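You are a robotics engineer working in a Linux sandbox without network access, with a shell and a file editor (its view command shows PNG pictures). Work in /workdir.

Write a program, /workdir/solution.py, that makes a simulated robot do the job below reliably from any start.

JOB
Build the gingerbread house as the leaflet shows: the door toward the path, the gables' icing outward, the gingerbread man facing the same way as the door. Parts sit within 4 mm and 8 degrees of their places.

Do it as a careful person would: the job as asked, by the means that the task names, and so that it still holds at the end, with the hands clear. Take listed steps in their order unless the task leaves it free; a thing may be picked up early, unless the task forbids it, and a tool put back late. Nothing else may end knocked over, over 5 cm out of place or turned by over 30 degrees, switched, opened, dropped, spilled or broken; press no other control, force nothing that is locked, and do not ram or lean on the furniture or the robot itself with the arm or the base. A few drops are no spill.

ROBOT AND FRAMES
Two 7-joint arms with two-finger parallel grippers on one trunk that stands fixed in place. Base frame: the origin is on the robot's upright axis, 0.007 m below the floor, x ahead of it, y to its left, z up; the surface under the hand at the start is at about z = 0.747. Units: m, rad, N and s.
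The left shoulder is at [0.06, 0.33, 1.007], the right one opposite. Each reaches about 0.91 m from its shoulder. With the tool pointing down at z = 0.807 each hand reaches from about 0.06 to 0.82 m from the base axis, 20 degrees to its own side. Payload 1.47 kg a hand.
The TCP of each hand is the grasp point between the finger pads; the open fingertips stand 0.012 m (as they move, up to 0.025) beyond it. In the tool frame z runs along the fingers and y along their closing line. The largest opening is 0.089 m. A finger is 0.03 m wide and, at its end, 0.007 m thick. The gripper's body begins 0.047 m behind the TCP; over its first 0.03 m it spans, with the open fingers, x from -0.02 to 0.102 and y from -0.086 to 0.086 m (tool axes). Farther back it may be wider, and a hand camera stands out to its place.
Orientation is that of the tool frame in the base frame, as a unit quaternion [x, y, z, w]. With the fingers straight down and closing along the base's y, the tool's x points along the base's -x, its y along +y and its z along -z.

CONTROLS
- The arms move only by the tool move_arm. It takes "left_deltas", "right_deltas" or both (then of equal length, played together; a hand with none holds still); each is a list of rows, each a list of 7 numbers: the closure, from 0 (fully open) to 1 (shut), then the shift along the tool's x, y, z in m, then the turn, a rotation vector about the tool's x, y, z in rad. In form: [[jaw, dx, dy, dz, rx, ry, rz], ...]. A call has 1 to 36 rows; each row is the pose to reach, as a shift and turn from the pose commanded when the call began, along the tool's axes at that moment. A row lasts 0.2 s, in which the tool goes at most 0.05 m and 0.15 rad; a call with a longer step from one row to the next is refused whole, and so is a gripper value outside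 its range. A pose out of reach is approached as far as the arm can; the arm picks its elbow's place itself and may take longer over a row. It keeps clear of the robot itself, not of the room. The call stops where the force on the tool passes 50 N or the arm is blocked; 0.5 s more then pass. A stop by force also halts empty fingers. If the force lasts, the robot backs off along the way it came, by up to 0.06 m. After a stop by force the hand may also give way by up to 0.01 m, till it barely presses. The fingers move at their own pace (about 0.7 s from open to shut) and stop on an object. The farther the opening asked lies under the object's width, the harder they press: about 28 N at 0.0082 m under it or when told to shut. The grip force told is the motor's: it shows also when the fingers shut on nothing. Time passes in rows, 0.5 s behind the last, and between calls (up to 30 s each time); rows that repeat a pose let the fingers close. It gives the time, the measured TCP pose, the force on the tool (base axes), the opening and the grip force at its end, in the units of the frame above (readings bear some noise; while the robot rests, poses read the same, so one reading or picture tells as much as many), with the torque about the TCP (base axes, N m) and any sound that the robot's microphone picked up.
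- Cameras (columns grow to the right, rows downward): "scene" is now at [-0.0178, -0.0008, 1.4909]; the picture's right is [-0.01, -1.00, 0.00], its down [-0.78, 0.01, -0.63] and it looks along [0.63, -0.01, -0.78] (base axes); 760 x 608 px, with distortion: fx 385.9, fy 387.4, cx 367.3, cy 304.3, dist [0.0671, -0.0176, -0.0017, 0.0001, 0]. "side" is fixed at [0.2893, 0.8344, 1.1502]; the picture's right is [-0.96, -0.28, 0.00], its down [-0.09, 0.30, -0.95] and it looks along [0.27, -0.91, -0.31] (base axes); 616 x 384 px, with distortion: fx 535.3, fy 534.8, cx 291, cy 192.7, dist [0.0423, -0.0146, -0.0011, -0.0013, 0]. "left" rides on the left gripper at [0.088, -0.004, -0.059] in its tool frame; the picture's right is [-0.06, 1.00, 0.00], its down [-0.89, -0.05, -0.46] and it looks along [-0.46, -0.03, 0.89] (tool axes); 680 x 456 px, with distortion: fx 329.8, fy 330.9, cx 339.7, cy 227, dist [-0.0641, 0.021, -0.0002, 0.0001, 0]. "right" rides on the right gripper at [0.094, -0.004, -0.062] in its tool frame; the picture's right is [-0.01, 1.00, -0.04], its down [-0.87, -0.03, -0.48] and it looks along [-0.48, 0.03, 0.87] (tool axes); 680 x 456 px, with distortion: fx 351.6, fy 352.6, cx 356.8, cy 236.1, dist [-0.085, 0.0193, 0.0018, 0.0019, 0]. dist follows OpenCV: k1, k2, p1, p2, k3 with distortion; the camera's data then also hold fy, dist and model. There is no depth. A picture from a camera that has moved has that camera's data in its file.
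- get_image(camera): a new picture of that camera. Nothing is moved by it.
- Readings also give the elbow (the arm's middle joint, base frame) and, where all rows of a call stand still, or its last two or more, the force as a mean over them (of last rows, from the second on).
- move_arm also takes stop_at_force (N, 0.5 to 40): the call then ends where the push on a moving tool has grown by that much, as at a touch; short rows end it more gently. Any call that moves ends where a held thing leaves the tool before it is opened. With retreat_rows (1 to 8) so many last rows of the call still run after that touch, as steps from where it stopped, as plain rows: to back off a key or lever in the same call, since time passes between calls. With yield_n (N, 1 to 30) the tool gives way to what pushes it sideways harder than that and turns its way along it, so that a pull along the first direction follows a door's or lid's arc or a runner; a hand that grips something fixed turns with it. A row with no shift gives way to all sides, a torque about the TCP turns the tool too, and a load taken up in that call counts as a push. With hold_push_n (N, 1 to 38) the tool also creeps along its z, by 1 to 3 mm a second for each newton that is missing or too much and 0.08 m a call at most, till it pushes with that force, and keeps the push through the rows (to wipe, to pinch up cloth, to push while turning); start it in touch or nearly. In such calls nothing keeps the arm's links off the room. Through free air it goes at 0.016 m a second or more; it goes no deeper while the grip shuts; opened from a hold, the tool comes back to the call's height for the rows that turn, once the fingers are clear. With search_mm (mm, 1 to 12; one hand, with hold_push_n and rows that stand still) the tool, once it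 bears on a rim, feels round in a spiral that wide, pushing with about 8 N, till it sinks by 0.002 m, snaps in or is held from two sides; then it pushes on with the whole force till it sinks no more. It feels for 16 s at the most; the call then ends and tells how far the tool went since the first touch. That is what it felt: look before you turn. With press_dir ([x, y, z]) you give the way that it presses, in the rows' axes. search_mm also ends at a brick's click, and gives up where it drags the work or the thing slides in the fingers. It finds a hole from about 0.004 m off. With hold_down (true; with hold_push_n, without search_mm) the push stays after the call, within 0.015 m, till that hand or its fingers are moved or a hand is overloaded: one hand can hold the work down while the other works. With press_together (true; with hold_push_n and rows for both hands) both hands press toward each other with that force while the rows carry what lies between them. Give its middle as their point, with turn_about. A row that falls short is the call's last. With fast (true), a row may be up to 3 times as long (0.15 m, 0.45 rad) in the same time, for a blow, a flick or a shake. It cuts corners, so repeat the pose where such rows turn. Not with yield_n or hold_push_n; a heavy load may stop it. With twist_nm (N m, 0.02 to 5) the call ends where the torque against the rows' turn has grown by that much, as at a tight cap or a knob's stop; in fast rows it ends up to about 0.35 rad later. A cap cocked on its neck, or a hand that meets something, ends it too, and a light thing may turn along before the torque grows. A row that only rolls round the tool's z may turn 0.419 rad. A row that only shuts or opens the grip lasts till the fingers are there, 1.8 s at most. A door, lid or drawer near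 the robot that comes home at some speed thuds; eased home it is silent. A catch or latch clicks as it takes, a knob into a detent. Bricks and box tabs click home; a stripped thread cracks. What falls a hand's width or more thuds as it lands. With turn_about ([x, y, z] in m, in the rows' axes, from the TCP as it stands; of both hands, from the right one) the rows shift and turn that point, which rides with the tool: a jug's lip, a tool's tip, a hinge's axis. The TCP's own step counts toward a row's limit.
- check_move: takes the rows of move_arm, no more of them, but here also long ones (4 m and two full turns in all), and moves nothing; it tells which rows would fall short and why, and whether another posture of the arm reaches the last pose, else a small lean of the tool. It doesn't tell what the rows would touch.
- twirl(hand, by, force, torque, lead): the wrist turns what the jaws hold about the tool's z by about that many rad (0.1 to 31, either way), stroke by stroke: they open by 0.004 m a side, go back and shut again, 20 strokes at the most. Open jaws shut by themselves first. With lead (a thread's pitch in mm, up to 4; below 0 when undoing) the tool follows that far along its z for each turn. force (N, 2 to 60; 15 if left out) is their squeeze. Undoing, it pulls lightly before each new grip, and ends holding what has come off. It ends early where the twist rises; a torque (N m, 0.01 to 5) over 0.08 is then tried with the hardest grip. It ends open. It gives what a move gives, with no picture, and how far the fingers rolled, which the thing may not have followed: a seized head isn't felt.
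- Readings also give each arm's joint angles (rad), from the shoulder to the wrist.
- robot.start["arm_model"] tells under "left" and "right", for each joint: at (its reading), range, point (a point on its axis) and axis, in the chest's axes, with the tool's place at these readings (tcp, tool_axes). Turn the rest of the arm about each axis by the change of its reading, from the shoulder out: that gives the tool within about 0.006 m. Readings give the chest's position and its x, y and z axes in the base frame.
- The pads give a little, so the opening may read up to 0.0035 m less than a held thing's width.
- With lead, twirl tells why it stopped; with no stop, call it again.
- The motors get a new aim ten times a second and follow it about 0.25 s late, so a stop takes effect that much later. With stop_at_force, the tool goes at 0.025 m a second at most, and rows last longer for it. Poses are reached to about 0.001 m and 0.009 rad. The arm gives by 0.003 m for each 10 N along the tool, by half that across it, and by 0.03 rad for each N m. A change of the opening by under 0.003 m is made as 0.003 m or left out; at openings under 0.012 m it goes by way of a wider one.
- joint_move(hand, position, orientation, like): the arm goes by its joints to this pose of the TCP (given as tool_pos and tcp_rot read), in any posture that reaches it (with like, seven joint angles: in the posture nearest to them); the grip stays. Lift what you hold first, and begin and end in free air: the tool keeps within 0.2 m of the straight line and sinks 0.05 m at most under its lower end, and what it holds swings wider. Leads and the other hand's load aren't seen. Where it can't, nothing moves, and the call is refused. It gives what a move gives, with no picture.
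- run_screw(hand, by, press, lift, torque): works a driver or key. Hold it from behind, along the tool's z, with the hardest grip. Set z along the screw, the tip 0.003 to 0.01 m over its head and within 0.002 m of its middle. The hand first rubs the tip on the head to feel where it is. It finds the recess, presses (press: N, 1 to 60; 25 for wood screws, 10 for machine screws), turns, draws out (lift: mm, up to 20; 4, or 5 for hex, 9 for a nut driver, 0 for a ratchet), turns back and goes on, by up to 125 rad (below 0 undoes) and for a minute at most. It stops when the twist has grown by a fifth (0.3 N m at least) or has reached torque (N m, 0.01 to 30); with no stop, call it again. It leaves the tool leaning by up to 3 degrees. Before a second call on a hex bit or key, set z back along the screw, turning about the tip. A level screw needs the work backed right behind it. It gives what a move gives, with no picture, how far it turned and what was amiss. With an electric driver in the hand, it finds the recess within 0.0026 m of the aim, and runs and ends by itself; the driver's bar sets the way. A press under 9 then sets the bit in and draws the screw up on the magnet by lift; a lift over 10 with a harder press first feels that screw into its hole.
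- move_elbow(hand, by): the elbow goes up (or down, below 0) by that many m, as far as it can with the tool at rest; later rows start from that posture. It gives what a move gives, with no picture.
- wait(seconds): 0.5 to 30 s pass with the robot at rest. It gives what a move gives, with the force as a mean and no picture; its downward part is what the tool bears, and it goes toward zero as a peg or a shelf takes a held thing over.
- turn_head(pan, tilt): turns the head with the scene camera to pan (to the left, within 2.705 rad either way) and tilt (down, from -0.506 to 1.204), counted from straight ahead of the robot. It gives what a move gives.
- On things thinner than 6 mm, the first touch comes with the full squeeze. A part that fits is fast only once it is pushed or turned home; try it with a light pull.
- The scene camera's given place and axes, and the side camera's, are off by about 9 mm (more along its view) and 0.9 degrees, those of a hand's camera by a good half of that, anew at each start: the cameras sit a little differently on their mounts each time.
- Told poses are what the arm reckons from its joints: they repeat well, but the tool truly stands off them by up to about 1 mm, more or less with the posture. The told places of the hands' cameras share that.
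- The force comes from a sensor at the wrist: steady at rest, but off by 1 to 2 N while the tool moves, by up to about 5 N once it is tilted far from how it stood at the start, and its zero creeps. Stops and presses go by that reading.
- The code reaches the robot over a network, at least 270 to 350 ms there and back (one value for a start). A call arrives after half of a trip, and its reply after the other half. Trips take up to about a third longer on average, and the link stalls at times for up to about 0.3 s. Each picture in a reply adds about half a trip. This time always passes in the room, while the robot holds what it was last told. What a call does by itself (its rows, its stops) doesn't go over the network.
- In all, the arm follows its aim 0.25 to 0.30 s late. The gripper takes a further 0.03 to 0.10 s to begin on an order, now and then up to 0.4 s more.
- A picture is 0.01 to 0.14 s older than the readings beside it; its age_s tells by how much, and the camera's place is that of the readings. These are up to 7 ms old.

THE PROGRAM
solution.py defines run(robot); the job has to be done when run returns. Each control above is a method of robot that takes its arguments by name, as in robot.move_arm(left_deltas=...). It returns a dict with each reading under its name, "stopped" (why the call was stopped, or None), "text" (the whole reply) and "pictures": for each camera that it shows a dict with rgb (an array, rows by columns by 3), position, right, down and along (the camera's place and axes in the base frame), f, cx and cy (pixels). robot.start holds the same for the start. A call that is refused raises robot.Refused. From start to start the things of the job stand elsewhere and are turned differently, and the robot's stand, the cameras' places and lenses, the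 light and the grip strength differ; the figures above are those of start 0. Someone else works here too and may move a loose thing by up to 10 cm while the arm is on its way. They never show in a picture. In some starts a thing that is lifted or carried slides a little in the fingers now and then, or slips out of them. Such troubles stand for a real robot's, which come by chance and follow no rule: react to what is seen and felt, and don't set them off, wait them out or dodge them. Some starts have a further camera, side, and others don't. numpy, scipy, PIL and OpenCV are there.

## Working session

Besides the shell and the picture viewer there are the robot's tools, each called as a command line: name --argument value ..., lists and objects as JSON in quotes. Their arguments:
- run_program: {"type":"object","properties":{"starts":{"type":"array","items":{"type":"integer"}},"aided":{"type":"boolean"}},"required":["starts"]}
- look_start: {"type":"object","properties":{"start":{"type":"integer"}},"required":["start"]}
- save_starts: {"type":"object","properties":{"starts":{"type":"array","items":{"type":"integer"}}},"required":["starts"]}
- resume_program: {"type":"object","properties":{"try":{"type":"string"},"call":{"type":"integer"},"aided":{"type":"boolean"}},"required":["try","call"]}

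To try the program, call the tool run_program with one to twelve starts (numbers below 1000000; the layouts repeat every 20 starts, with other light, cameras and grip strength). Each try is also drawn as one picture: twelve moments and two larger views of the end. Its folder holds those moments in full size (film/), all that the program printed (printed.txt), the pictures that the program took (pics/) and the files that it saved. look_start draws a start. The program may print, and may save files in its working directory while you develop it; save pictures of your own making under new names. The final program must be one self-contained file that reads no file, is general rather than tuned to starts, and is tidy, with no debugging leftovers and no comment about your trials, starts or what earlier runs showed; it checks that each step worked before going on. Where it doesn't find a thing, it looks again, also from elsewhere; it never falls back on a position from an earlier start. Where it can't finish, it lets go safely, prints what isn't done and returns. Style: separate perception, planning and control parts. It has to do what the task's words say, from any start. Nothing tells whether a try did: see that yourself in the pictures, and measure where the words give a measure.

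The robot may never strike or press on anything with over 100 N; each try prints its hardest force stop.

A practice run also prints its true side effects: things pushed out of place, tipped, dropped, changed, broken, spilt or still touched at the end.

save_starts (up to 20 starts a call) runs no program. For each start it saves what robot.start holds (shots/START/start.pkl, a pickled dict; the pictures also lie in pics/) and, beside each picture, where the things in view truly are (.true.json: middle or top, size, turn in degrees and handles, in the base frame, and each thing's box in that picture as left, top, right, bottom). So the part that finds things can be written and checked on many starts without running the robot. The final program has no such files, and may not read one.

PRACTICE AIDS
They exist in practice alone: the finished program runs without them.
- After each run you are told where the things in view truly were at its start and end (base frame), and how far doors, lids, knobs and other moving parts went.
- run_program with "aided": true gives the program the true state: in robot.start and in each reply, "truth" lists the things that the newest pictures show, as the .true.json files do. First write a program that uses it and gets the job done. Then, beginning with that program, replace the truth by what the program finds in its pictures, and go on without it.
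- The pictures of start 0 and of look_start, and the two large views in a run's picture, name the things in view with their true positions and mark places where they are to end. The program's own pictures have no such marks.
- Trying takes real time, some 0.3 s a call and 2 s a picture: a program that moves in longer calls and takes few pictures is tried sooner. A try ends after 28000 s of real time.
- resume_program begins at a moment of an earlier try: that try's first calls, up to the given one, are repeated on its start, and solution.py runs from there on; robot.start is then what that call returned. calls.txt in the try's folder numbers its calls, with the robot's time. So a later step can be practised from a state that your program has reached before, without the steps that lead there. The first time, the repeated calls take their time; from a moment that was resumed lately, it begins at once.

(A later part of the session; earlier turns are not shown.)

```bash
cd /workdir; cat src/00_geometry.py src/10_models.py
```

```text
"""Builds the gingerbread house as its leaflet shows.

Models describe the things and the gripper. Perception fits those models to the edges in the
pictures. Planning picks viewpoints, grips and paths. Control moves the arms. The job ties them
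together and checks each step. Poses are 4 x 4 matrices; lengths are in m, named angles in degrees.
"""
import heapq
import itertools
from contextlib import suppress
from copy import copy
from dataclasses import dataclass, field, replace
from functools import cache, cached_property

import cv2
import numpy as np
from scipy.spatial import KDTree
from scipy.spatial.transform import Rotation

# ======================================================================================
# Geometry
# ======================================================================================

IDENTITY = np.eye(4)
UP = np.array([0.0, 0.0, 1.0])


def pose(rotation=np.eye(3), position=(0, 0, 0)):
    matrix = np.eye(4)
    matrix[:3, :3], matrix[:3, 3] = rotation, position
    return matrix


def shift(x=0.0, y=0.0, z=0.0):
    return pose(position=(x, y, z))


def turn(axis, degrees):
    return pose(Rotation.from_euler(axis, degrees, degrees=True).as_matrix())


def screw(step):
    """The pose given by a shift and a rotation vector."""
    return pose(Rotation.from_rotvec(step[3:]).as_matrix(), step[:3])


def about(point, motion):
    """The motion with its turn centred on the point."""
    return pose(position=point) @ motion @ pose(position=-np.asarray(point))


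def inverse(matrix):
    return np.linalg.inv(matrix)


def carried(matrix, points):
    return np.asarray(points) @ matrix[:3, :3].T + matrix[:3, 3]


def length(vectors):
    return np.linalg.norm(vectors, axis=-1)


def unit(vectors):
    return vectors / np.maximum(length(vectors), 1e-12)[..., None]


def dot(a, b):
    return (a * b).sum(-1)


def angle_between(a, b):
    """The angle, in degrees, of the turn from one pose to another."""
    return np.degrees(np.arccos(np.clip(((a[:3, :3] * b[:3, :3]).sum() - 1) / 2, -1, 1)))


def heading(degrees):
    return np.array([np.cos(np.radians(degrees)), np.sin(np.radians(degrees)), 0.0])


def bearing(vector):
    return np.degrees(np.arctan2(vector[1], vector[0]))


def joint_motions(model, frame, angles):
    """How a turn of each joint of an arm moves its tool, as columns of a shift and a rotation vector."""
    columns = []
    for point, axis, change in zip(model["point"], np.array(model["axis"]), np.subtract(angles, model["at"])):
        columns.append(np.r_[np.cross(carried(frame, point), frame[:3, :3] @ axis), frame[:3, :3] @ axis])
        frame = frame @ about(point, screw(np.r_[0, 0, 0, change * axis]))
    return np.transpose(columns)


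def rectangle(half_x, half_y, x=0.0, y=0.0):
    return np.array([(-1, -1), (1, -1), (1, 1), (-1, 1)]) * (half_x, half_y) + (x, y)


def arc(radius, x=0.0, y=0.0, first=0.0, last=342.0, count=20):
    angles = np.radians(np.linspace(first, last, count))
    return radius * np.c_[np.cos(angles), np.sin(angles)] + (x, y)


def mirrored(right_half):
    """A counterclockwise outline from its right half, listed from the bottom up."""
    right = [tuple(corner) for corner in right_half]
    return np.array(right + [(-x, y) for x, y in right[::-1] if x > 1e-6])


def beads(start, end, spacing):
    """Evenly spaced points along a line."""
    count = max(1, int(round(length(end - start) / spacing)))
    return start + (np.arange(count)[:, None] + 0.5) / count * (end - start)


def trapezoids(outline):
    """Cuts a polygon into trapezoids with level tops and bottoms."""
    levels = np.unique(outline[:, 1].round(5))
    sides = list(zip(outline, np.roll(outline, -1, 0)))
    for low, high in zip(levels, levels[1:]):
        middle = (low + high) / 2
        cuts = [[a[0] + (b[0] - a[0]) * (y - a[1]) / (b[1] - a[1]) for y in (low, high)]
                for a, b in sides if (a[1] - middle) * (b[1] - middle) < 0]
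        cuts.sort(key=sum)
        for left, right in zip(cuts[::2], cuts[1::2]):
            yield np.array([(left[0], low), (right[0], low), (right[1], high), (left[1], high)])


# ======================================================================================
# Models
# ======================================================================================

SPACING = 0.004
THICKNESS = 0.008
UPRIGHT = turn("x", 90)  # lays a plate's drawing into its x-z plane, the iced face toward -y
FLAT = [(0, 1, 0), (0, -1, 0)]
SIDEWAYS, ENDWAYS = turn("z", 90), turn("x", 90) @ turn("y", 90)  # frames for closing along a part's x and its z
PITCH = 35.0
RIDGE_Y, RIDGE_Z = 0.030, 0.105
SLAB, BOARD, TALLEST = 0.010, 0.009, 0.11  # heights over the table
FULL_OPENING = 0.089


@dataclass
class Pinch:
    """A way to hold a part: the pads close along the frame's y and cover one of the areas of the outline (x, z)."""
    frame: np.ndarray
    width: float
    outline: np.ndarray
    areas: tuple
    offsets: tuple
    angles: range = range(0, 360, 15)
    play: float = 0.006
    penalty: float = 0.0


class Shape:
    """A rigid thing with its origin under its middle."""

    def __init__(self, name, clarity=0.55):
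        self.name = name
        self.clarity = clarity  # the share of its edges that pictures can be expected to show
        self.edges = np.zeros((0, 4, 3))  # point, direction, and the normals of the two faces
        self.solids = np.zeros((0, 6, 4))  # convex pieces, as planes
        self.skin = np.zeros((0, 3))
        self.icing = np.zeros((0, 4, 3))  # the last of the edges, which are white lines
        self.form = self  # the shape without its icing
        self.paint = {}  # colour -> points and normals
        self.same = [IDENTITY]  # turns that change nothing
        self.alike = [IDENTITY]  # turns that change only the decoration
        self.mimics = []  # turns that nearly keep the outline
        self.stands = [(0, 0, -1)]  # sides it can be set down on
        self.lies = []  # other sides it can rest on
        self.pinches = []

    def line(self, start, end, normal, other):
        points = beads(start, end, SPACING)
        rest = np.broadcast_to([unit(end - start), normal, other], (len(points), 3, 3))
        self.edges = np.concatenate([self.edges, np.concatenate([points[:, None], rest], 1)])

    def loop(self, outline, level, frame=IDENTITY, facing=1, walls=1):
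        """The edges round a level face; walls is 1 round a block, -1 round a hole, 0 round a print."""
        corners = carried(frame, np.c_[outline, np.full(len(outline), level)])
        axis = frame[:3, 2]
        for start, end in zip(corners, np.roll(corners, -1, 0)):
            wall = walls * np.cross(unit(end - start), axis) if walls else facing * axis
            self.line(start, end, facing * axis, wall)

    def prism(self, outline, low, high, frame=IDENTITY, colour=None, edges=True):
        lower, upper = (carried(frame, np.c_[outline, np.full(len(outline), h)]) for h in (low, high))
        axis = frame[:3, 2]
        sides = np.cross(unit(np.roll(lower, -1, 0) - lower), axis)
        if edges:
            self.loop(outline, low, frame, -1)
            self.loop(outline, high, frame)
            for k in range(len(outline)):
                self.line(lower[k], upper[k], sides[k - 1], sides[k])
        for piece in trapezoids(outline):
            corners = carried(frame, np.c_[piece, np.full(4, low)])
            normals = np.cross(unit(np.roll(corners, -1, 0) - corners), axis)
            normals[0], normals[2] = -frame[:3, 1], frame[:3, 1]
            planes = np.r_[np.c_[normals, dot(normals, corners)],
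                           [[*-axis, -axis @ lower[0]], [*axis, axis @ upper[0]]]]
            self.solids = np.concatenate([self.solids, planes[None]])
        inside = filling(outline)
        faces = [(carried(frame, np.c_[inside, np.full(len(inside), h)]), s * axis)
                 for h, s in ((low, -1), (high, 1))]
        rim = [lower, upper]
        for k in range(len(outline)):
            foot = beads(lower[k], lower[(k + 1) % len(outline)], SPACING)
            wall = foot[:, None] + beads(low * axis, high * axis, SPACING) - low * axis
            faces.append((wall.reshape(-1, 3), sides[k]))
            rim += [foot, foot + (high - low) * axis]
        self.skin = np.concatenate([self.skin, *rim, *(points for points, _ in faces)])
        for points, normal in faces if colour else ():
            self.coat(colour, points, normal)

    def coat(self, colour, points, normal):
        patch = np.stack([points, np.broadcast_to(normal, points.shape)], 1)
        self.paint[colour] = np.concatenate([self.paint.get(colour, np.zeros((0, 2, 3))), patch])

    def pipe(self, drawing, frame=UPRIGHT):
        """A line of white icing on a plate."""
        corners = carried(frame, np.c_[drawing, np.full(len(drawing), THICKNESS / 2 + 0.0005)])
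        for start, end in zip(corners, corners[1:]):
            self.line(start, end, frame[:3, 2], frame[:3, 2])
        self.icing = self.edges[len(self.form.edges):]

    def iced(self, name):
        """A part of this form, to pipe icing on."""
        shape = copy(self)
        shape.name = name
        return shape

    @cached_property
    def middle(self):
        return (self.skin.min(0) + self.skin.max(0)) / 2

    @cached_property
    def corners(self):
        return np.array(list(itertools.product(*zip(self.skin.min(0), self.skin.max(0)))))

    @cached_property
    def twins(self):
        """All turns that keep the form."""
        return [a @ b for a in self.same for b in self.alike]

    @cached_property
    def radius(self):
        return length(self.skin - self.middle).max()


def filling(outline, spacing=SPACING):
    """Points spread over the inside of a polygon."""
    low, high = outline.min(0), outline.max(0)
    axes = [beads(low[k:k + 1], high[k:k + 1], spacing)[:, 0] for k in (0, 1)]
    contour = (outline * 1000).astype(np.float32)
    return np.array([p for p in itertools.product(*axes)
                     if cv2.pointPolygonTest(contour, (p[0] * 1000, p[1] * 1000), True) > 0.2])


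def plate(name, outline, clarity, colour="baked"):
    shape = Shape(name, clarity)
    shape.prism(outline, -THICKNESS / 2, THICKNESS / 2, UPRIGHT, colour)
    shape.stands += FLAT
    shape.pinches.append(Pinch(IDENTITY, THICKNESS, outline, (7.5e-4, 5.2e-4, 3.3e-4),
                               (0, -0.008, 0.008, -0.018, 0.018)))
    return shape


def edge_pinch(frame, width, low, high, offsets=(0, -0.007, 0.007, -0.011, 0.011, -0.015, 0.015), **options):
    """Holding a plate by two of its edges, which run from low to high along the frame's z."""
    outline = rectangle(THICKNESS / 2, (high - low) / 2, 0, (high + low) / 2)
    return Pinch(frame, width, outline, (0.006 * min(high - low, 0.03), 3.3e-5), offsets, penalty=1.0, **options)


def gables():
    shape = plate("gable", mirrored([(0.050, 0), (0.050, 0.0563), (0.0589, 0.0503), (0.0696, 0.0648),
                                     (0.0638, 0.0688), (0.0595, 0.0633), (0, RIDGE_Z)]), 0.55)
    shape.alike = [IDENTITY, turn("z", 180)]
    shape.stands += [(-0.957, 0, -0.289), (0.957, 0, -0.289)]
    for flip in shape.alike:  # too wide for the jaws, but for the wedge of foot and slope
        frame = flip @ shift(x=0.15) @ turn("y", PITCH / 2) @ ENDWAYS
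        shape.pinches.append(edge_pinch(frame, 0.08, -0.126, -0.096, (0,), angles=range(90, 360, 180), play=0.0045))
    door, window = shape.iced("door gable"), shape.iced("window gable")
    for gable in (door, window):
        gable.pipe([(-0.047, 0.0656), (0, 0.0985), (0.047, 0.0656)])
    door.pipe(arc(0.008, 0, 0.079, 0, 360, 15))
    door.pipe([(0.014, 0.02), *arc(0.014, 0, 0.043, 0, 180, 10), (-0.014, 0.02)])
    window.pipe(arc(0.0188, 0, 0.057, 0, 360, 31))
    window.pipe([(-0.017, 0.057), (0.017, 0.057)])
    window.pipe([(0, 0.040), (0, 0.074)])
    return door, window


def side_wall():
    shape = plate("side wall", rectangle(0.044, 0.034, 0, 0.034), 0.62)
    shape.same = [IDENTITY, turn("z", 180)]
    shape.alike = [IDENTITY, about((0, 0, 0.034), turn("x", 180))]
    shape.stands += [(1, 0, 0), (-1, 0, 0)]
    shape.lies = [(0, 0, 1)]
    shape.pinches.append(edge_pinch(shift(z=0.034) @ ENDWAYS, 0.068, -0.044, 0.044))
    shape = shape.iced(shape.name)
    for side, x, bar in itertools.product(shape.same, (-0.02, 0.02), (-1, 0, 1)):
        shape.pipe([(x + bar * 0.0112, 0.026), (x + bar * 0.0112, 0.050)], side @ UPRIGHT)
        shape.pipe([(x - 0.01, 0.038 + bar * 0.0128), (x + 0.01, 0.038 + bar * 0.0128)], side @ UPRIGHT)
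    return shape


def man():
    half = [(0, 0.022), (0.003, 0), (0.013, 0), (0.014, 0.004), (0.0138, 0.011), (0.0105, 0.035), (0.0203, 0.036),
            (0.024, 0.0405), (0.0203, 0.0455), (0.008, 0.048), *arc(0.0105, 0, 0.0575, -45, 90, 8)]
    shape = plate("gingerbread man", mirrored(half), 0.48)
    shape.alike = [IDENTITY, turn("z", 180)]
    shape.pinches += [edge_pinch(SIDEWAYS, 0.048, 0.037, 0.045), edge_pinch(SIDEWAYS, 0.028, 0.002, 0.012),
                      edge_pinch(shift(z=0.034) @ ENDWAYS, 0.068, -0.004, 0.004)]
    shape = shape.iced(shape.name)
    shape.pipe(arc(0.0058, 0, 0.0573, 215, 325, 6))
    for side in (-1, 1):
        shape.pipe([(side * 0.018, z) for z in (0.037, 0.0397, 0.0423, 0.045)])
        shape.pipe([(side * 0.0035, 0.061), (side * 0.0045, 0.061)])
    return shape


def tree():
    shape = plate("tree", mirrored([(0.0125, 0), (0.014, 0.005), (0.014, 0.0177), (0.027, 0.0177), (0.0123, 0.037),
                                    (0.020, 0.037), (0.0073, 0.0545), (0.013, 0.0545), (0, 0.074)]), 0.38, "green")
    shape.same = [IDENTITY, turn("z", 180)]
    shape.pinches += [edge_pinch(SIDEWAYS, 0.040, 0.033, 0.041), edge_pinch(SIDEWAYS, 0.028, 0.002, 0.014),
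                      edge_pinch(shift(z=0.037) @ ENDWAYS, 0.074, -0.004, 0.004)]
    return shape


def roof_panel():
    shape, outline = Shape("roof panel"), rectangle(0.0352, 0.0617)
    shape.prism(outline, 0, THICKNESS, colour="baked")
    shape.prism(arc(0.0094), THICKNESS, 0.022, colour="red")
    shape.prism(arc(0.0062), 0.022, 0.027, colour="red", edges=False)
    shape.loop(arc(0.0062), 0.027)
    shape.same = [IDENTITY, turn("z", 180)]
    shape.stands += [(1, 0, 0), (-1, 0, 0), (0, 1, 0), (0, -1, 0)]
    shape.lies = [(0, 0, 1), (0.545, 0, 0.838), (0, 0.322, 0.947)]
    shape.mimics = [about((0, 0, THICKNESS / 2), turn("x", 180))]
    gumdrop = rectangle(0.003, 0.0075, 0, 0.0155)
    shape.pinches = [Pinch(turn("z", yaw), 0.019, gumdrop, (7.5e-5, 5.5e-5), (0, -0.006, 0.006, -0.012, 0.012),
                           range(120, 241, 15), penalty=0.2 * bool(yaw % 90)) for yaw in range(0, 180, 30)]
    core = shift(z=THICKNESS / 2)
    shape.pinches += [edge_pinch(core @ SIDEWAYS @ turn("y", 90), 0.071, -0.062, 0.062),
                      Pinch(core @ UPRIGHT, THICKNESS, outline, (5.2e-4,), (0, -0.018, 0.018), penalty=2.0)]
    return shape


def chimney():
    shape = Shape("chimney", 0.54)
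    shape.prism(mirrored([(0, 0.0104), (0.0158, 0), (0.0158, 0.0375)]), -0.013, 0.013, UPRIGHT, "baked")
    shape.edges = shape.edges[shape.edges[:, 0, 2] < 0.037]
    shape.prism(rectangle(0.0162, 0.0132), 0.0375, 0.0405, colour="pale")
    shape.same = [IDENTITY, turn("z", 180)]
    shape.stands += [(1, 0, 0), (-1, 0, 0), *FLAT]
    shape.lies = [(0, 0, 1)]
    shape.mimics = [about((0, 0, 0.023), turn(axis, angle) @ turn("z", yaw))
                    for axis in "xy" for angle in range(0, 360, 90) for yaw in (0, 90) if axis == "x" or angle % 180]
    shape.pinches = [Pinch(turn("z", yaw), width, rectangle(half, 0.0145, 0, 0.0265), (4.5e-4, 2.5e-4),
                           (0, -0.005, 0.005), play=0.008)
                     for yaw, width, half in ((0, 0.0265, 0.016), (90, 0.0325, 0.013))]
    return shape


def stick():
    shape = Shape("peppermint stick", 0.42)
    shape.prism(arc(0.006), 0, 0.055)
    bands = np.arange(0.0025, 0.055, 0.005)
    for level, colour in zip(bands, itertools.cycle(("pale", "red"))):
        shape.coat(colour, np.c_[arc(0.006), np.full(20, level)], np.c_[arc(1), np.zeros(20)])
    for level in np.r_[bands[1::2] - 0.002, bands[1::2] + 0.002]:
        ring = np.c_[arc(0.006, count=10, last=324), np.full(10, level)]
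        for start, end in zip(ring, np.roll(ring, -1, 0)):
            outward = np.cross(unit(end - start), UP)
            shape.line(start, end, outward, outward)
    flips = (IDENTITY, about((0, 0, 0.0275), turn("y", 180)))
    shape.same = [flip @ turn("z", yaw) for flip in flips for yaw in range(0, 360, 30)]
    shape.stands += [(1, 0, 0)]
    shape.pinches = [Pinch(IDENTITY, 0.012, rectangle(0.002, 0.0275, 0, 0.0275), (1.1e-4, 7e-5, 3e-5),
                           (0, -0.006, 0.006, -0.012, 0.012), range(90, 181, 15)),
                     edge_pinch(shift(z=0.0275) @ ENDWAYS, 0.055, -0.005, 0.005, play=0.008)]
    return shape


def house_base():
    shape = Shape("house base")
    shape.prism(rectangle(0.125, 0.100), -SLAB, 0, colour="white", edges=False)
    shape.loop(rectangle(0.1239, 0.099), -0.0004, walls=0)
    shape.prism(rectangle(0.057, 0.059, 0, RIDGE_Y), 0, 0.0106, edges=False)
    shape.loop(rectangle(0.0411, 0.0433, 0, RIDGE_Y), 0.0106)
    shape.loop(rectangle(0.0518, 0.0541, 0, RIDGE_Y), 0.012, walls=-1)
    for y, colour in ((-0.044, "red"), (-0.064, "green"), (-0.084, "red")):
        shape.loop(arc(0.0085, 0, y), 0, walls=0)
        shape.coat(colour, np.c_[arc(0.004, 0, y), np.zeros(20)], UP)
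    for side, colour in ((-1, "green"), (1, "baked")):
        shape.prism(rectangle(0.0208, 0.0106, side * 0.092, -0.030), 0, 0.010, colour=colour)
        shape.prism(arc(0.0104, side * 0.036, -0.072), 0, 0.0128)
        shape.loop(arc(0.0064, side * 0.036, -0.072), 0.0128, walls=-1)
    return shape


def rack_board():
    shape = Shape("rack board", 0.45)
    shape.prism(rectangle(0.075, 0.135), -BOARD, -0.0007, colour="grey")
    for half, x, y in ((0.0206, -0.042, -0.115), (0.0206, 0.042, -0.115), (0.051, 0, -0.062), (0.051, 0, -0.008),
                       (0.0575, 0, 0.050), (0.0575, 0, 0.115)):
        shape.prism(rectangle(half, 0.0104, x, y), 0, 0.0102)
    return shape


def roof_board():
    shape = Shape("roof board")
    shape.prism(rectangle(0.095, 0.145), -BOARD, -0.0007, colour="grey")
    for y in (0.0, 0.075):
        shape.prism(arc(0.0107, 0.062, y), 0, 0.0135)
        shape.loop(arc(0.0068, 0.062, y), 0.0135, walls=-1)
    return shape


def leaflet():
    shape = Shape("leaflet")
    shape.prism(rectangle(0.21, 0.1485, 0, 0.1485), -0.003, 0, shift(0, -0.097, 0.005) @ turn("x", 60), "white")
    return shape


def squeezed(shape, grip):
    """The shape as it looks between the pads: it gives a little along their closing line."""
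    look, axis = copy(shape), grip.tool[:3, 1]
    look.edges = shape.edges.copy()
    look.edges[:, 0] -= 0.0005 / grip.width * np.outer((shape.edges[:, 0] - grip.tool[:3, 3]) @ axis, axis)
    return look


def fingertip(opening):
    """How far the fingertips stand beyond the TCP: the fingers swing on links."""
    return np.sqrt(0.055 ** 2 - (opening / 2 - 0.009) ** 2) - 0.0302


@cache
def gripper_boxes(opening):
    """The gripper and wrist as boxes (low corner, high corner) in the tool frame; the fingers come first."""
    gap, tip = opening / 2, fingertip(opening)
    boxes = []
    for inner, outer, back, front in ((0, 0.007, 0.020, 0), (0, 0.013, 0.038, 0.020), (0.001, 0.025, 0.050, 0.038),
                                      (0.001, 0.041, 0.070, 0.050)):
        boxes += [((-0.015, gap + inner, tip - back), (0.015, gap + outer, tip - front)),
                  ((-0.015, -gap - outer, tip - back), (0.015, -gap - inner, tip - front))]
    wide = max(0.062, gap + 0.042)
    boxes += [((-0.022, -wide, -0.10), (0.022, wide, -0.047)), ((0, -0.028, -0.11), (0.110, 0.028, -0.047)),
              ((-0.045, -0.055, -0.29), (0.045, 0.055, -0.09))]
    return np.array(boxes)


@cache
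def gripper(opening, whole):
    """The gripper, or just the fingers, which its own camera sees."""
    shape = Shape("gripper")
    for low, high in gripper_boxes(opening)[:None if whole else -3]:
        shape.prism(rectangle(*(high - low)[:2] / 2, *(high + low)[:2] / 2), low[2], high[2], edges=False)
    return shape


def open_fingers():
    """The outline of the fully open fingertips, as the hand's own camera sees it."""
    shape, gap, tip = Shape("fingers"), FULL_OPENING / 2, fingertip(FULL_OPENING) - 0.0008
    lines = (((0.012, 0, 0), (-0.012, 0, 0)), ((-0.0144, 0, -0.004), (-0.0144, 0, -0.024)),
             ((0.016, 0.007, -0.002), (0.016, 0.007, -0.014)), ((0.016, 0.0015, -0.002), (0.016, 0.0075, -0.002)))
    for side, line in itertools.product((-1, 1), lines):
        shape.line(*(np.array(line) + (0, gap, tip)) * (1, side, 1), UP, UP)
    return shape


FINGERS = open_fingers()
BASE, RACK_BOARD, ROOF_BOARD, LEAFLET = house_base(), rack_board(), roof_board(), leaflet()
GABLES = DOOR_GABLE, WINDOW_GABLE = gables()
SIDE_WALL, ROOF_PANEL, CHIMNEY, MAN, TREE, STICK = side_wall(), roof_panel(), chimney(), man(), tree(), stick()


def roof_place(yaw):
    return shift(0, RIDGE_Y, RIDGE_Z) @ turn("z", yaw) @ turn("y", PITCH) @ shift(x=0.0363)


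# The leaflet's steps, with the places in the frame of the base, whose path runs toward -y.
STEPS = [
    (DOOR_GABLE, shift(0, RIDGE_Y - 0.049)),
    (WINDOW_GABLE, shift(0, RIDGE_Y + 0.049) @ turn("z", 180)),
    (SIDE_WALL, shift(0.047, RIDGE_Y) @ turn("z", 90)),
    (SIDE_WALL, shift(-0.047, RIDGE_Y) @ turn("z", 90)),
    (ROOF_PANEL, roof_place(180)),
    (ROOF_PANEL, roof_place(0)),
    (CHIMNEY, shift(0, RIDGE_Y, RIDGE_Z)),
    (MAN, shift(0.092, -0.030)),
    (TREE, shift(-0.092, -0.030)),
    (STICK, shift(-0.036, -0.072)),
    (STICK, shift(0.036, -0.072)),
]
```

```bash
cd /workdir; cat src/15_scene.py; sed -n 1,330p src/20_perception.py
```

```text
@dataclass(eq=False)
class Thing:
    shape: Shape
    pose: np.ndarray
    score: float = 0.0
    false_alarms: int = 0  # how often a single close view failed to show it where it proved to be

    @property
    def middle(self):
        return carried(self.pose, self.shape.middle)

    @property
    def points(self):
        return carried(self.pose, self.shape.skin)

    def fills(self, shape, place):
        """Whether it is such a part and sits in that place, with a margin to the job's 4 mm and 8 degrees."""
        if self.shape is not shape or length(self.middle - carried(place, shape.middle)) > 0.0033:
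            return False
        if shape is STICK:
            return abs(dot(self.pose[:3, 2], place[:3, 2])) > np.cos(np.radians(6.5))
        return min(angle_between(self.pose, place @ same) for same in shape.same) < 6.5

    def holds(self, points, depth=0.0):
        """Which of the points lie inside it, at least so deep."""
        local = carried(inverse(self.pose), points)
        near = length(local - self.shape.middle) < self.shape.radius - min(depth, 0)
        heights = local[near] @ self.shape.solids[..., :3].transpose(1, 2, 0) - self.shape.solids[..., 3].T[:, None]
        near[near] = (heights < -depth).all(0).any(1)
        return near


@dataclass
class Scene:
    """What is known of the table."""
    table: float
    fixtures: list = field(default_factory=list)
    parts: list = field(default_factory=list)
    visitors: list = field(default_factory=list)  # a hand that waits over the table, and what it holds
    lost: list = field(default_factory=list)  # missing parts, as they were last seen
    unseen: float = TALLEST  # how high things may stand that have not been found

    def fixture(self, shape):
        return next((thing for thing in self.fixtures if thing.shape is shape), None)

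    def house(self):
        """For each of the leaflet's steps, the part that is in its place, or None."""
        base = self.fixture(BASE)
        return [next((part for part in self.parts if base and part.fills(shape, base.pose @ place)), None)
                for shape, place in STEPS]

    def enclosed(self):
        """The gables and walls while the whole roof is on them, which hides them and keeps them in."""
        house = self.house()
        return house[:4] if all(house[:6]) else []

    def move(self, fixture, new_pose):
        """Notes where a fixture is now; the house goes with its base."""
        motion = new_pose @ inverse(fixture.pose)
        for thing in [fixture, *filter(None, self.house() if fixture.shape is BASE else ())]:
            thing.pose = motion @ thing.pose

    def missing(self):
        shapes = [shape for shape, _ in STEPS]
        for part in self.parts:
            shapes.remove(part.shape)
        return shapes

    def things(self, without=()):
        return [thing for thing in self.fixtures + self.parts + self.visitors if thing not in without]

    def points(self, without=()):
        return np.concatenate([np.zeros((0, 3))] + [thing.points for thing in self.things(without)])

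    def inset(self, points):
        """How far the points lie within the spread of the fixtures, where there is sure to be table."""
        corners = np.concatenate([carried(thing.pose, thing.shape.corners) for thing in self.fixtures])
        hull = cv2.convexHull(corners[:, :2].astype(np.float32))
        return np.array([cv2.pointPolygonTest(hull, (x, y), True) for x, y, _ in points])

    def ground(self, points):
        """The height of the table, board or base slab under the points."""
        height = np.full(np.shape(points)[:-1], self.table)
        for thing in self.fixtures:
            if thing.shape is not LEAFLET:
                local = carried(inverse(thing.pose), points)
                inside = (np.abs(local[..., :2]) < thing.shape.skin[:, :2].max(0)).all(-1)
                height = np.where(inside, np.maximum(height, thing.pose[2, 3]), height)
        return height



# ======================================================================================
# Perception
# ======================================================================================

FAINT = 0.035  # the relative change of brightness per pixel that counts as half an edge
DOUBTFUL, LIKELY, CLEAR, PLAIN = 0.52, 0.62, 0.78, 0.92  # scores of a fit
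HIDDEN, GLIMPSED = 0.22, 0.42  # visible shares of a thing
ERROR_SPREADS = np.repeat([0.003, np.radians(0.3), np.radians(0.09)], [3, 3, 7])


@dataclass(eq=False)
class Camera:
    """Its errors are how it sits off its told place (six numbers) and how far its arm's joints read off (seven)."""
    mount: np.ndarray = None  # its told pose in the tool frame
    errors: np.ndarray = field(default_factory=lambda: np.zeros(len(ERROR_SPREADS)))
    white: np.ndarray = None  # how it shows white things


def camera_pose(picture):
    axes = np.array([picture["right"], picture["down"], picture["along"]]).T
    return pose(Rotation.from_matrix(axes).as_matrix(), picture["position"])


class View:
    """A picture without distortion, with its edges; its own hand, and a visitor, may show in it."""

    def __init__(self, picture, camera, hand=None, motions=np.zeros((6, 7))):
        self.told, self.camera, self.motions = camera_pose(picture), camera, motions
        self.pose, self.hand, self.visitor = self.corrected(), hand, None
        self.lens = np.array([[picture["f"], 0, picture["cx"]],
                              [0, picture.get("fy", picture["f"]), picture["cy"]], [0, 0, 1]])
        self.size = picture["rgb"].shape[1::-1]
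        distortion = np.array(picture.get("dist", np.zeros(5)), float)
        maps = cv2.initUndistortRectifyMap(self.lens, distortion, None, self.lens, self.size, cv2.CV_32FC1)
        self.rgb = cv2.remap(picture["rgb"], *maps, cv2.INTER_CUBIC, borderMode=cv2.BORDER_REPLICATE)
        smooth = cv2.GaussianBlur(self.rgb.astype(np.float32), (0, 0), 0.8)
        x, y = cv2.Scharr(smooth, -1, 1, 0, scale=1 / 32), cv2.Scharr(smooth, -1, 0, 1, scale=1 / 32)
        self.slopes = np.dstack([(x * x).mean(2), (x * y).mean(2), (y * y).mean(2), smooth.mean(2) + 20])
        if camera.white is None:
            dimmest = smooth.min(2) * (smooth.max(2) < 250)
            camera.white = np.median(smooth[dimmest >= np.percentile(dimmest, 98)], axis=0)

    def corrected(self):
        return screw(self.motions @ self.camera.errors[6:]) @ self.told @ screw(self.camera.errors[:6])

    def project(self, points):
        local = carried(inverse(self.pose), points) @ self.lens.T
        return local[..., :2] / np.maximum(local[..., 2:], 1e-3)

    def frames(self, points, border=4):
        pixels = self.project(points)
        return ((pixels > border) & (pixels < np.array(self.size) - 1 - border)).all(-1)

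    def sees(self, points, things):
        seen = self.frames(points)
        for thing in filter(None, [*things, self.hand, self.visitor]):
            seen[seen] = ~hides(thing, points[seen], self.pose[:3, 3])
        return seen

    def across(self, points, directions, steps):
        """Pixels at the steps across lines through the points, and the lines' normals in the picture."""
        pixels = self.project(points)
        normals = unit(self.project(points + 1e-4 * directions) - pixels)[:, ::-1] * (-1, 1)
        return pixels[:, None] + np.asarray(steps)[..., None] * normals[:, None], normals


def sample(image, pixels):
    if not pixels.size:
        return np.zeros(pixels.shape[:-1] + image.shape[2:])
    values = cv2.remap(image, pixels.reshape(len(pixels), -1, 2).astype(np.float32), None, cv2.INTER_LINEAR,
                       borderMode=cv2.BORDER_REPLICATE)
    return values.reshape(pixels.shape[:-1] + image.shape[2:])


def hides(thing, points, eye):
    """Which of the points the thing hides from the eye."""
    back = inverse(thing.pose)
    starts = carried(back, points)
    ways = unit(carried(back, eye) - starts)
    offsets = thing.shape.middle - starts
    near = length(offsets - ways * np.maximum(dot(offsets, ways), 0)[:, None]) < thing.shape.radius
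    if near.any():
        normals = thing.shape.solids[..., :3].transpose(1, 2, 0)
        rates = ways[near] @ normals + 1e-9
        crossings = (thing.shape.solids[..., 3].T[:, None] - 1e-4 - starts[near] @ normals) / rates
        enters = np.where(rates < 0, crossings, 0.002).max(0)
        near[near] = (np.maximum(enters, 0.002) < np.where(rates > 0, crossings, 9).min(0)).any(1)
    return near


def edge_weights(shape, rays):
    """How plainly each edge shows along the rays: outlines most, creases and prints less."""
    _, directions, first, second = shape.edges.transpose(1, 0, 2)
    a, b, bend = dot(rays, first) > 0, dot(rays, second) > 0, dot(first, second)
    inner = 0.6 * (bend < 0.5) + 0.8 * (bend > 0.9999) * ramp(dot(rays, first), 0.1, 0.4)
    return ((a ^ b) + (a & b) * inner) * (1 - dot(rays, directions) ** 2)


def shown_edges(thing, view, others):
    """The thing's edge points that the view should show, and how much each counts."""
    points = thing.shape.edges[:, 0]
    weights = edge_weights(thing.shape, unit(carried(inverse(thing.pose), view.pose[:3, 3]) - points))
    index = np.flatnonzero(weights > 0.1)
    index = index[view.sees(carried(thing.pose, points[index]), [thing, *others])]
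    return index, weights[index]


def nearest_edges(view, points, directions, piped, reach):
    """For lines through the points: the way to the best edge or white line within reach (pixels), and its quality."""
    steps = np.arange(-np.ceil(reach) - 4, np.ceil(reach) + 4.1)
    pixels, normals = view.across(points, directions, steps)
    profile = sample(view.slopes, pixels).transpose(2, 0, 1)
    xx, xy, yy, brightness = profile[..., 3:-3]
    a, b = normals[:, :1], normals[:, 1:]
    energy = np.maximum(a * a * xx + 2 * a * b * xy + b * b * yy, 1e-6)
    strength, quality = np.sqrt(energy), energy / (energy + (FAINT * brightness) ** 2) * (energy / (xx + yy + 1e-6)) ** 4
    sides = np.stack([profile[3, piped, :-6], profile[3, piped, 6:]])
    strength[piped], quality[piped] = brightness[piped] - sides.mean(0), ramp(brightness[piped] / sides.max(0), 1, 1.25)
    before, here, after = strength[:, :-2], strength[:, 1:-1], strength[:, 2:]
    quality = quality[:, 1:-1] * (here > before) * (here >= after)
    offsets = steps[4:-4] + 0.5 * (after - before) / np.maximum(2 * here - before - after, 1e-6)
    best = np.arange(len(points)), (quality / (1 + (offsets / (0.6 * reach)) ** 2)).argmax(1)
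    return np.clip(offsets[best], -9 * reach, 9 * reach), quality[best], normals


def edge_terms(thing, view, index, weights, reach):
    """One view's misfits (pixels) and weights, the edge points, and how a shift of each changes its misfit."""
    edges, piped = thing.shape.edges[index], index >= len(thing.shape.form.edges)
    points = carried(thing.pose, edges[:, 0])
    misfits, quality, normals = nearest_edges(view, points, edges[:, 1] @ thing.pose[:3, :3].T, piped, reach)
    local = carried(inverse(view.pose), points)
    pulls = normals * view.lens.diagonal()[:2]
    pulls = np.c_[pulls, -dot(pulls, local[:, :2]) / local[:, 2]] / local[:, 2:]
    trust = weights * quality / (1 + (misfits / (0.35 * reach)) ** 2) ** 2
    return misfits, trust, points, pulls @ view.pose[:3, :3].T


def difference(a, b, centre):
    """The shift of the centre and the rotation vector that take pose b to pose a."""
    motion = a @ inverse(b)
    return np.r_[carried(motion, centre) - centre, Rotation.from_matrix(motion[:3, :3]).as_rotvec()]


def freedom(shifts, turns, axes=np.eye(3)):
    """The stiffness of a belief in a pose, from its spreads (m, degrees) along the axes."""
    frame = np.kron(np.eye(2), axes)
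    return frame @ np.diag(np.r_[np.broadcast_to(shifts, 3), np.radians(np.broadcast_to(turns, 3))] ** -2) @ frame.T


LOOSE = freedom(0.01, 10)
STANDING = freedom((0.002, 0.002, 0.0002), (0.02, 0.02, 1))
LEVEL = freedom((0.02, 0.02, 0.0005), (0.02, 0.02, 10))


def fitted(thing, views, others=(), belief=LOOSE, reaches=(5, 3, 2)):
    """The thing moved onto the edges in the views."""
    new, centre = Thing(thing.shape, thing.pose), thing.middle
    for reach in reaches:
        shown = [(view, *shown_edges(new, view, others)) for view in views]
        for _ in range(3):
            stiffness, pull = belief.copy(), belief @ difference(thing.pose, new.pose, centre)
            for view, index, weights in shown:
                misfits, trust, points, pulls = edge_terms(new, view, index, weights, reach)
                rows = np.c_[pulls, np.cross(points - centre, pulls)]
                stiffness += (rows.T * trust) @ rows / reach
                pull += (rows.T * trust) @ misfits / reach
            new.pose = about(centre, screw(np.linalg.solve(stiffness, pull))) @ new.pose
    new.score = support(new, views, others)
    return new


def polished(thing, views, others):
    """The best fit near a fitted thing, which may have settled on the wrong one of two neighbouring edges."""
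    nudges = [pose(position=0.006 * axis) for axis in np.r_[np.eye(3), -np.eye(3)]]
    nudges += [about(end, turn(axis, angle)) for end, axes in (((0, 0, 0), "xyz"), (2 * thing.shape.middle, "xy"))
               for axis in axes for angle in (-7, 7)]
    while thing.score < PLAIN:
        best = max((fitted(Thing(thing.shape, thing.pose @ nudge), views, others, freedom(0.004, 5), (8, 5, 2))
                    for nudge in [IDENTITY, *nudges]), key=score_of)
        if best.score < thing.score + 0.1:
            break
        thing = best
    return thing


def unmasked(thing, views, others):
    """The thing, or a turn of it with much the same outline, whichever explains more of the views."""
    def evidence(way):
        shown = sum(shown_edges(way, view, others)[1].sum() for view in views)
        return (way.score - 0.4) * shown * paint_support(way, views, others)

    for _ in range(2):
        ways = [fitted(Thing(thing.shape, thing.pose @ mimic), views, others, freedom(0.004, 4), (8, 5, 2))
                for mimic in thing.shape.mimics]
        best = max((way for way in ways if way.score > LIKELY), key=evidence, default=None)
        if best is None or evidence(best) < 1.15 * evidence(thing):
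            break
        thing = best
    return thing


def score_of(thing):
    return thing.score


def edge_support(thing, views, others=()):
    """The share of the thing's edges that the views bear out; low, too, if they show little of it."""
    found, expected = 0.0, 3.0
    for view in views:
        index, weights = shown_edges(thing, view, others)
        found += edge_terms(thing, view, index, weights, 4.0)[1].sum()
        expected += weights.sum()
    return found / expected


def calibrate(base, views):
    """Moves the base and finds the cameras' errors, until all views agree on its edges and on the open fingers."""
    def apply(errors):
        for view in views:
            view.camera.errors = errors[cameras.index(view.camera)]
            view.pose = view.corrected()

    def terms(view, index, weights, reach, fingers=False):
        thing = Thing(FINGERS, view.pose @ inverse(view.camera.mount @ screw(view.camera.errors[:6]))) if fingers else base
        misfits, trust, points, pulls = edge_terms(thing, view, index, weights, reach)
        local, pulls = pulls @ view.pose[:3, :3], pulls * (not fingers)
        rows = np.zeros((len(points), *errors.shape))
        rows[:, cameras.index(view.camera)] = np.c_[local, np.cross(carried(inverse(view.pose), points), local),
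                                                    np.c_[pulls, np.cross(points, pulls)] @ view.motions]
        return misfits, trust, np.c_[pulls, np.cross(points - base.middle, pulls), -rows.reshape(-1, errors.size)]

    cameras = list(dict.fromkeys(view.camera for view in views))
    errors, prior = np.zeros((len(cameras), len(ERROR_SPREADS))), np.tile(ERROR_SPREADS ** -2, len(cameras))
    belief = np.diag(np.r_[freedom(0.05, (0.001, 0.001, 20)).diagonal(), prior])
    apply(errors)
    for reach in (40, 30, 22, 16, 11, 7, 5, 3, 2):
        shown = [(view, *shown_edges(base, view, ()), reach) for view in views]
        shown += [(view, np.arange(len(FINGERS.edges)), 10.0, reach, True) for view in views if reach < 20]
        for _ in range(3):
            misfits, trust, rows = map(np.concatenate, zip(*itertools.starmap(terms, shown)))
            pull = (rows.T * trust) @ misfits / reach - np.r_[np.zeros(6), prior * errors.ravel()]
            step = np.linalg.solve(belief + (rows.T * trust) @ rows / reach, pull)
            base.pose = about(base.middle, screw(step[:6])) @ base.pose
            errors += step[6:].reshape(errors.shape)
            apply(errors)
    base.score = support(base, views)


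COLOURS = ("baked", "white", "grey", "red", "green", "pale")  # pale is white in any light or shade


def ramp(values, low, high):
    return np.clip((values - low) / (high - low), 0, 1)


def colour_shares(rgb, white):
    """How well colours match each of COLOURS, from 0 to 1."""
    red, green, blue = np.moveaxis(np.log(rgb / white + 0.03), -1, 0)
    warmth, yellowness = red - green, green - blue
    neutral = ramp(np.hypot(warmth + 0.01, 0.7 * yellowness), 0.2, 0.08)
    return np.stack([ramp(warmth, 0.15, 0.32) * ramp(warmth, 1.0, 0.75), neutral * ramp(green, -1.0, -0.6),
                     neutral * ramp(green, -0.35, -0.6) * ramp(green, -2.2, -1.7), ramp(warmth, 0.45, 0.75),
                     ramp(warmth, -0.06, -0.2), ramp(warmth, -0.2, -0.06) * ramp(warmth, 0.34, 0.17)], -1)


def facing_points(thing, view, others, points, normals, least):
    """Which points of the thing's faces the view shows at least so squarely."""
    points = carried(thing.pose, points)
    shown = dot(normals @ thing.pose[:3, :3].T, unit(view.pose[:3, 3] - points)) > least
    shown[shown] = view.sees(points[shown], [thing, *others])
    return shown


def paint_support(thing, views, others=()):
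    """How well the thing's colours are borne out, from 0 to 1."""
    shares = []
    for colour, patch in thing.shape.paint.items():
        patch = patch[::1 + len(patch) // 150]
        found = [[0.55] * 4]
        for view in views:
            points = carried(thing.pose, patch[facing_points(thing, view, others, patch[:, 0], patch[:, 1], 0.25), 0])
            rgb = sample(view.rgb, view.project(points))
            found.append(colour_shares(rgb, view.camera.white)[:, COLOURS.index(colour)])
        shares.append(np.concatenate(found).mean())
    return np.prod(shares) ** (1 / len(shares))


def support(thing, views, others=()):
    """About 1 where the views show the thing just so, and under LIKELY where they do not."""
    painted = ramp(paint_support(thing, views, others), 0.1, 0.6)
    return edge_support(thing, views, others) / thing.shape.clarity * (0.4 + 0.6 * painted)


def icing_evidence(thing, views, others=()):
    """Above 0 for each bit of the thing's icing that shows as a pale line, below 0 where none shows."""
    evidence = 0.0
    for view in views:
        icing = thing.shape.icing
        icing = icing[facing_points(thing, view, others, icing[:, 0], icing[:, 2], 0.22)]
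        points = carried(thing.pose, icing[:, 0])
        steps = np.arange(-5, 6) * 0.0007 * view.lens[0, 0] / length(points - view.pose[:3, 3])[:, None]
        pixels, _ = view.across(points, icing[:, 1] @ thing.pose[:3, :3].T, steps)
        pale = np.log(sample(view.rgb, pixels)[..., 1:].mean(-1) + 8)
        ridge = (pale[:, 3:-3] - np.maximum(pale[:, :-6], pale[:, 6:])).max(1)
        squareness = dot(icing[:, 2] @ thing.pose[:3, :3].T, unit(view.pose[:3, 3] - points))
        evidence += ((2 * ramp(ridge, 0.05, 0.25) - 0.8) * squareness).sum()
    return evidence


class Volume:
    """What the views say of each cell in a box: edges, by their direction, and colours."""
    PAIRS = np.triu_indices(3)
    ONE = 1000  # values are kept as small whole numbers, in this unit

    def __init__(self, views, low, high, cell, known=()):
        self.views, self.low, self.cell = views, np.asarray(low), cell
        self.size = np.ceil((high - self.low) / cell).astype(int) + 1
        x, y = np.indices(self.size[:2]) * cell + self.low[:2, None, None]
        self.places = np.c_[x.ravel(), y.ravel()]
        totals = np.zeros((self.size[2], *self.size[:2], 7 + len(COLOURS)), np.int16)
        for view in views:
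            spread = cell * view.lens[0, 0] / length(view.pose[:3, 3] - (high + self.low) / 2)
            layers = self.layers(view, spread, known)
            for k, total in enumerate(totals):
                plane = np.array([[0, cell, low[0]], [cell, 0, low[1]], [0, 0, low[2] + k * cell], [0, 0, 1]])
                mapping = view.lens @ inverse(view.pose)[:3] @ plane
                ahead = mapping[2, 0] * np.arange(self.size[1]) + mapping[2, 1] * np.arange(self.size[0])[:, None]
                warped = cv2.warpPerspective(layers, mapping, total.shape[1::-1], flags=cv2.WARP_INVERSE_MAP)
```

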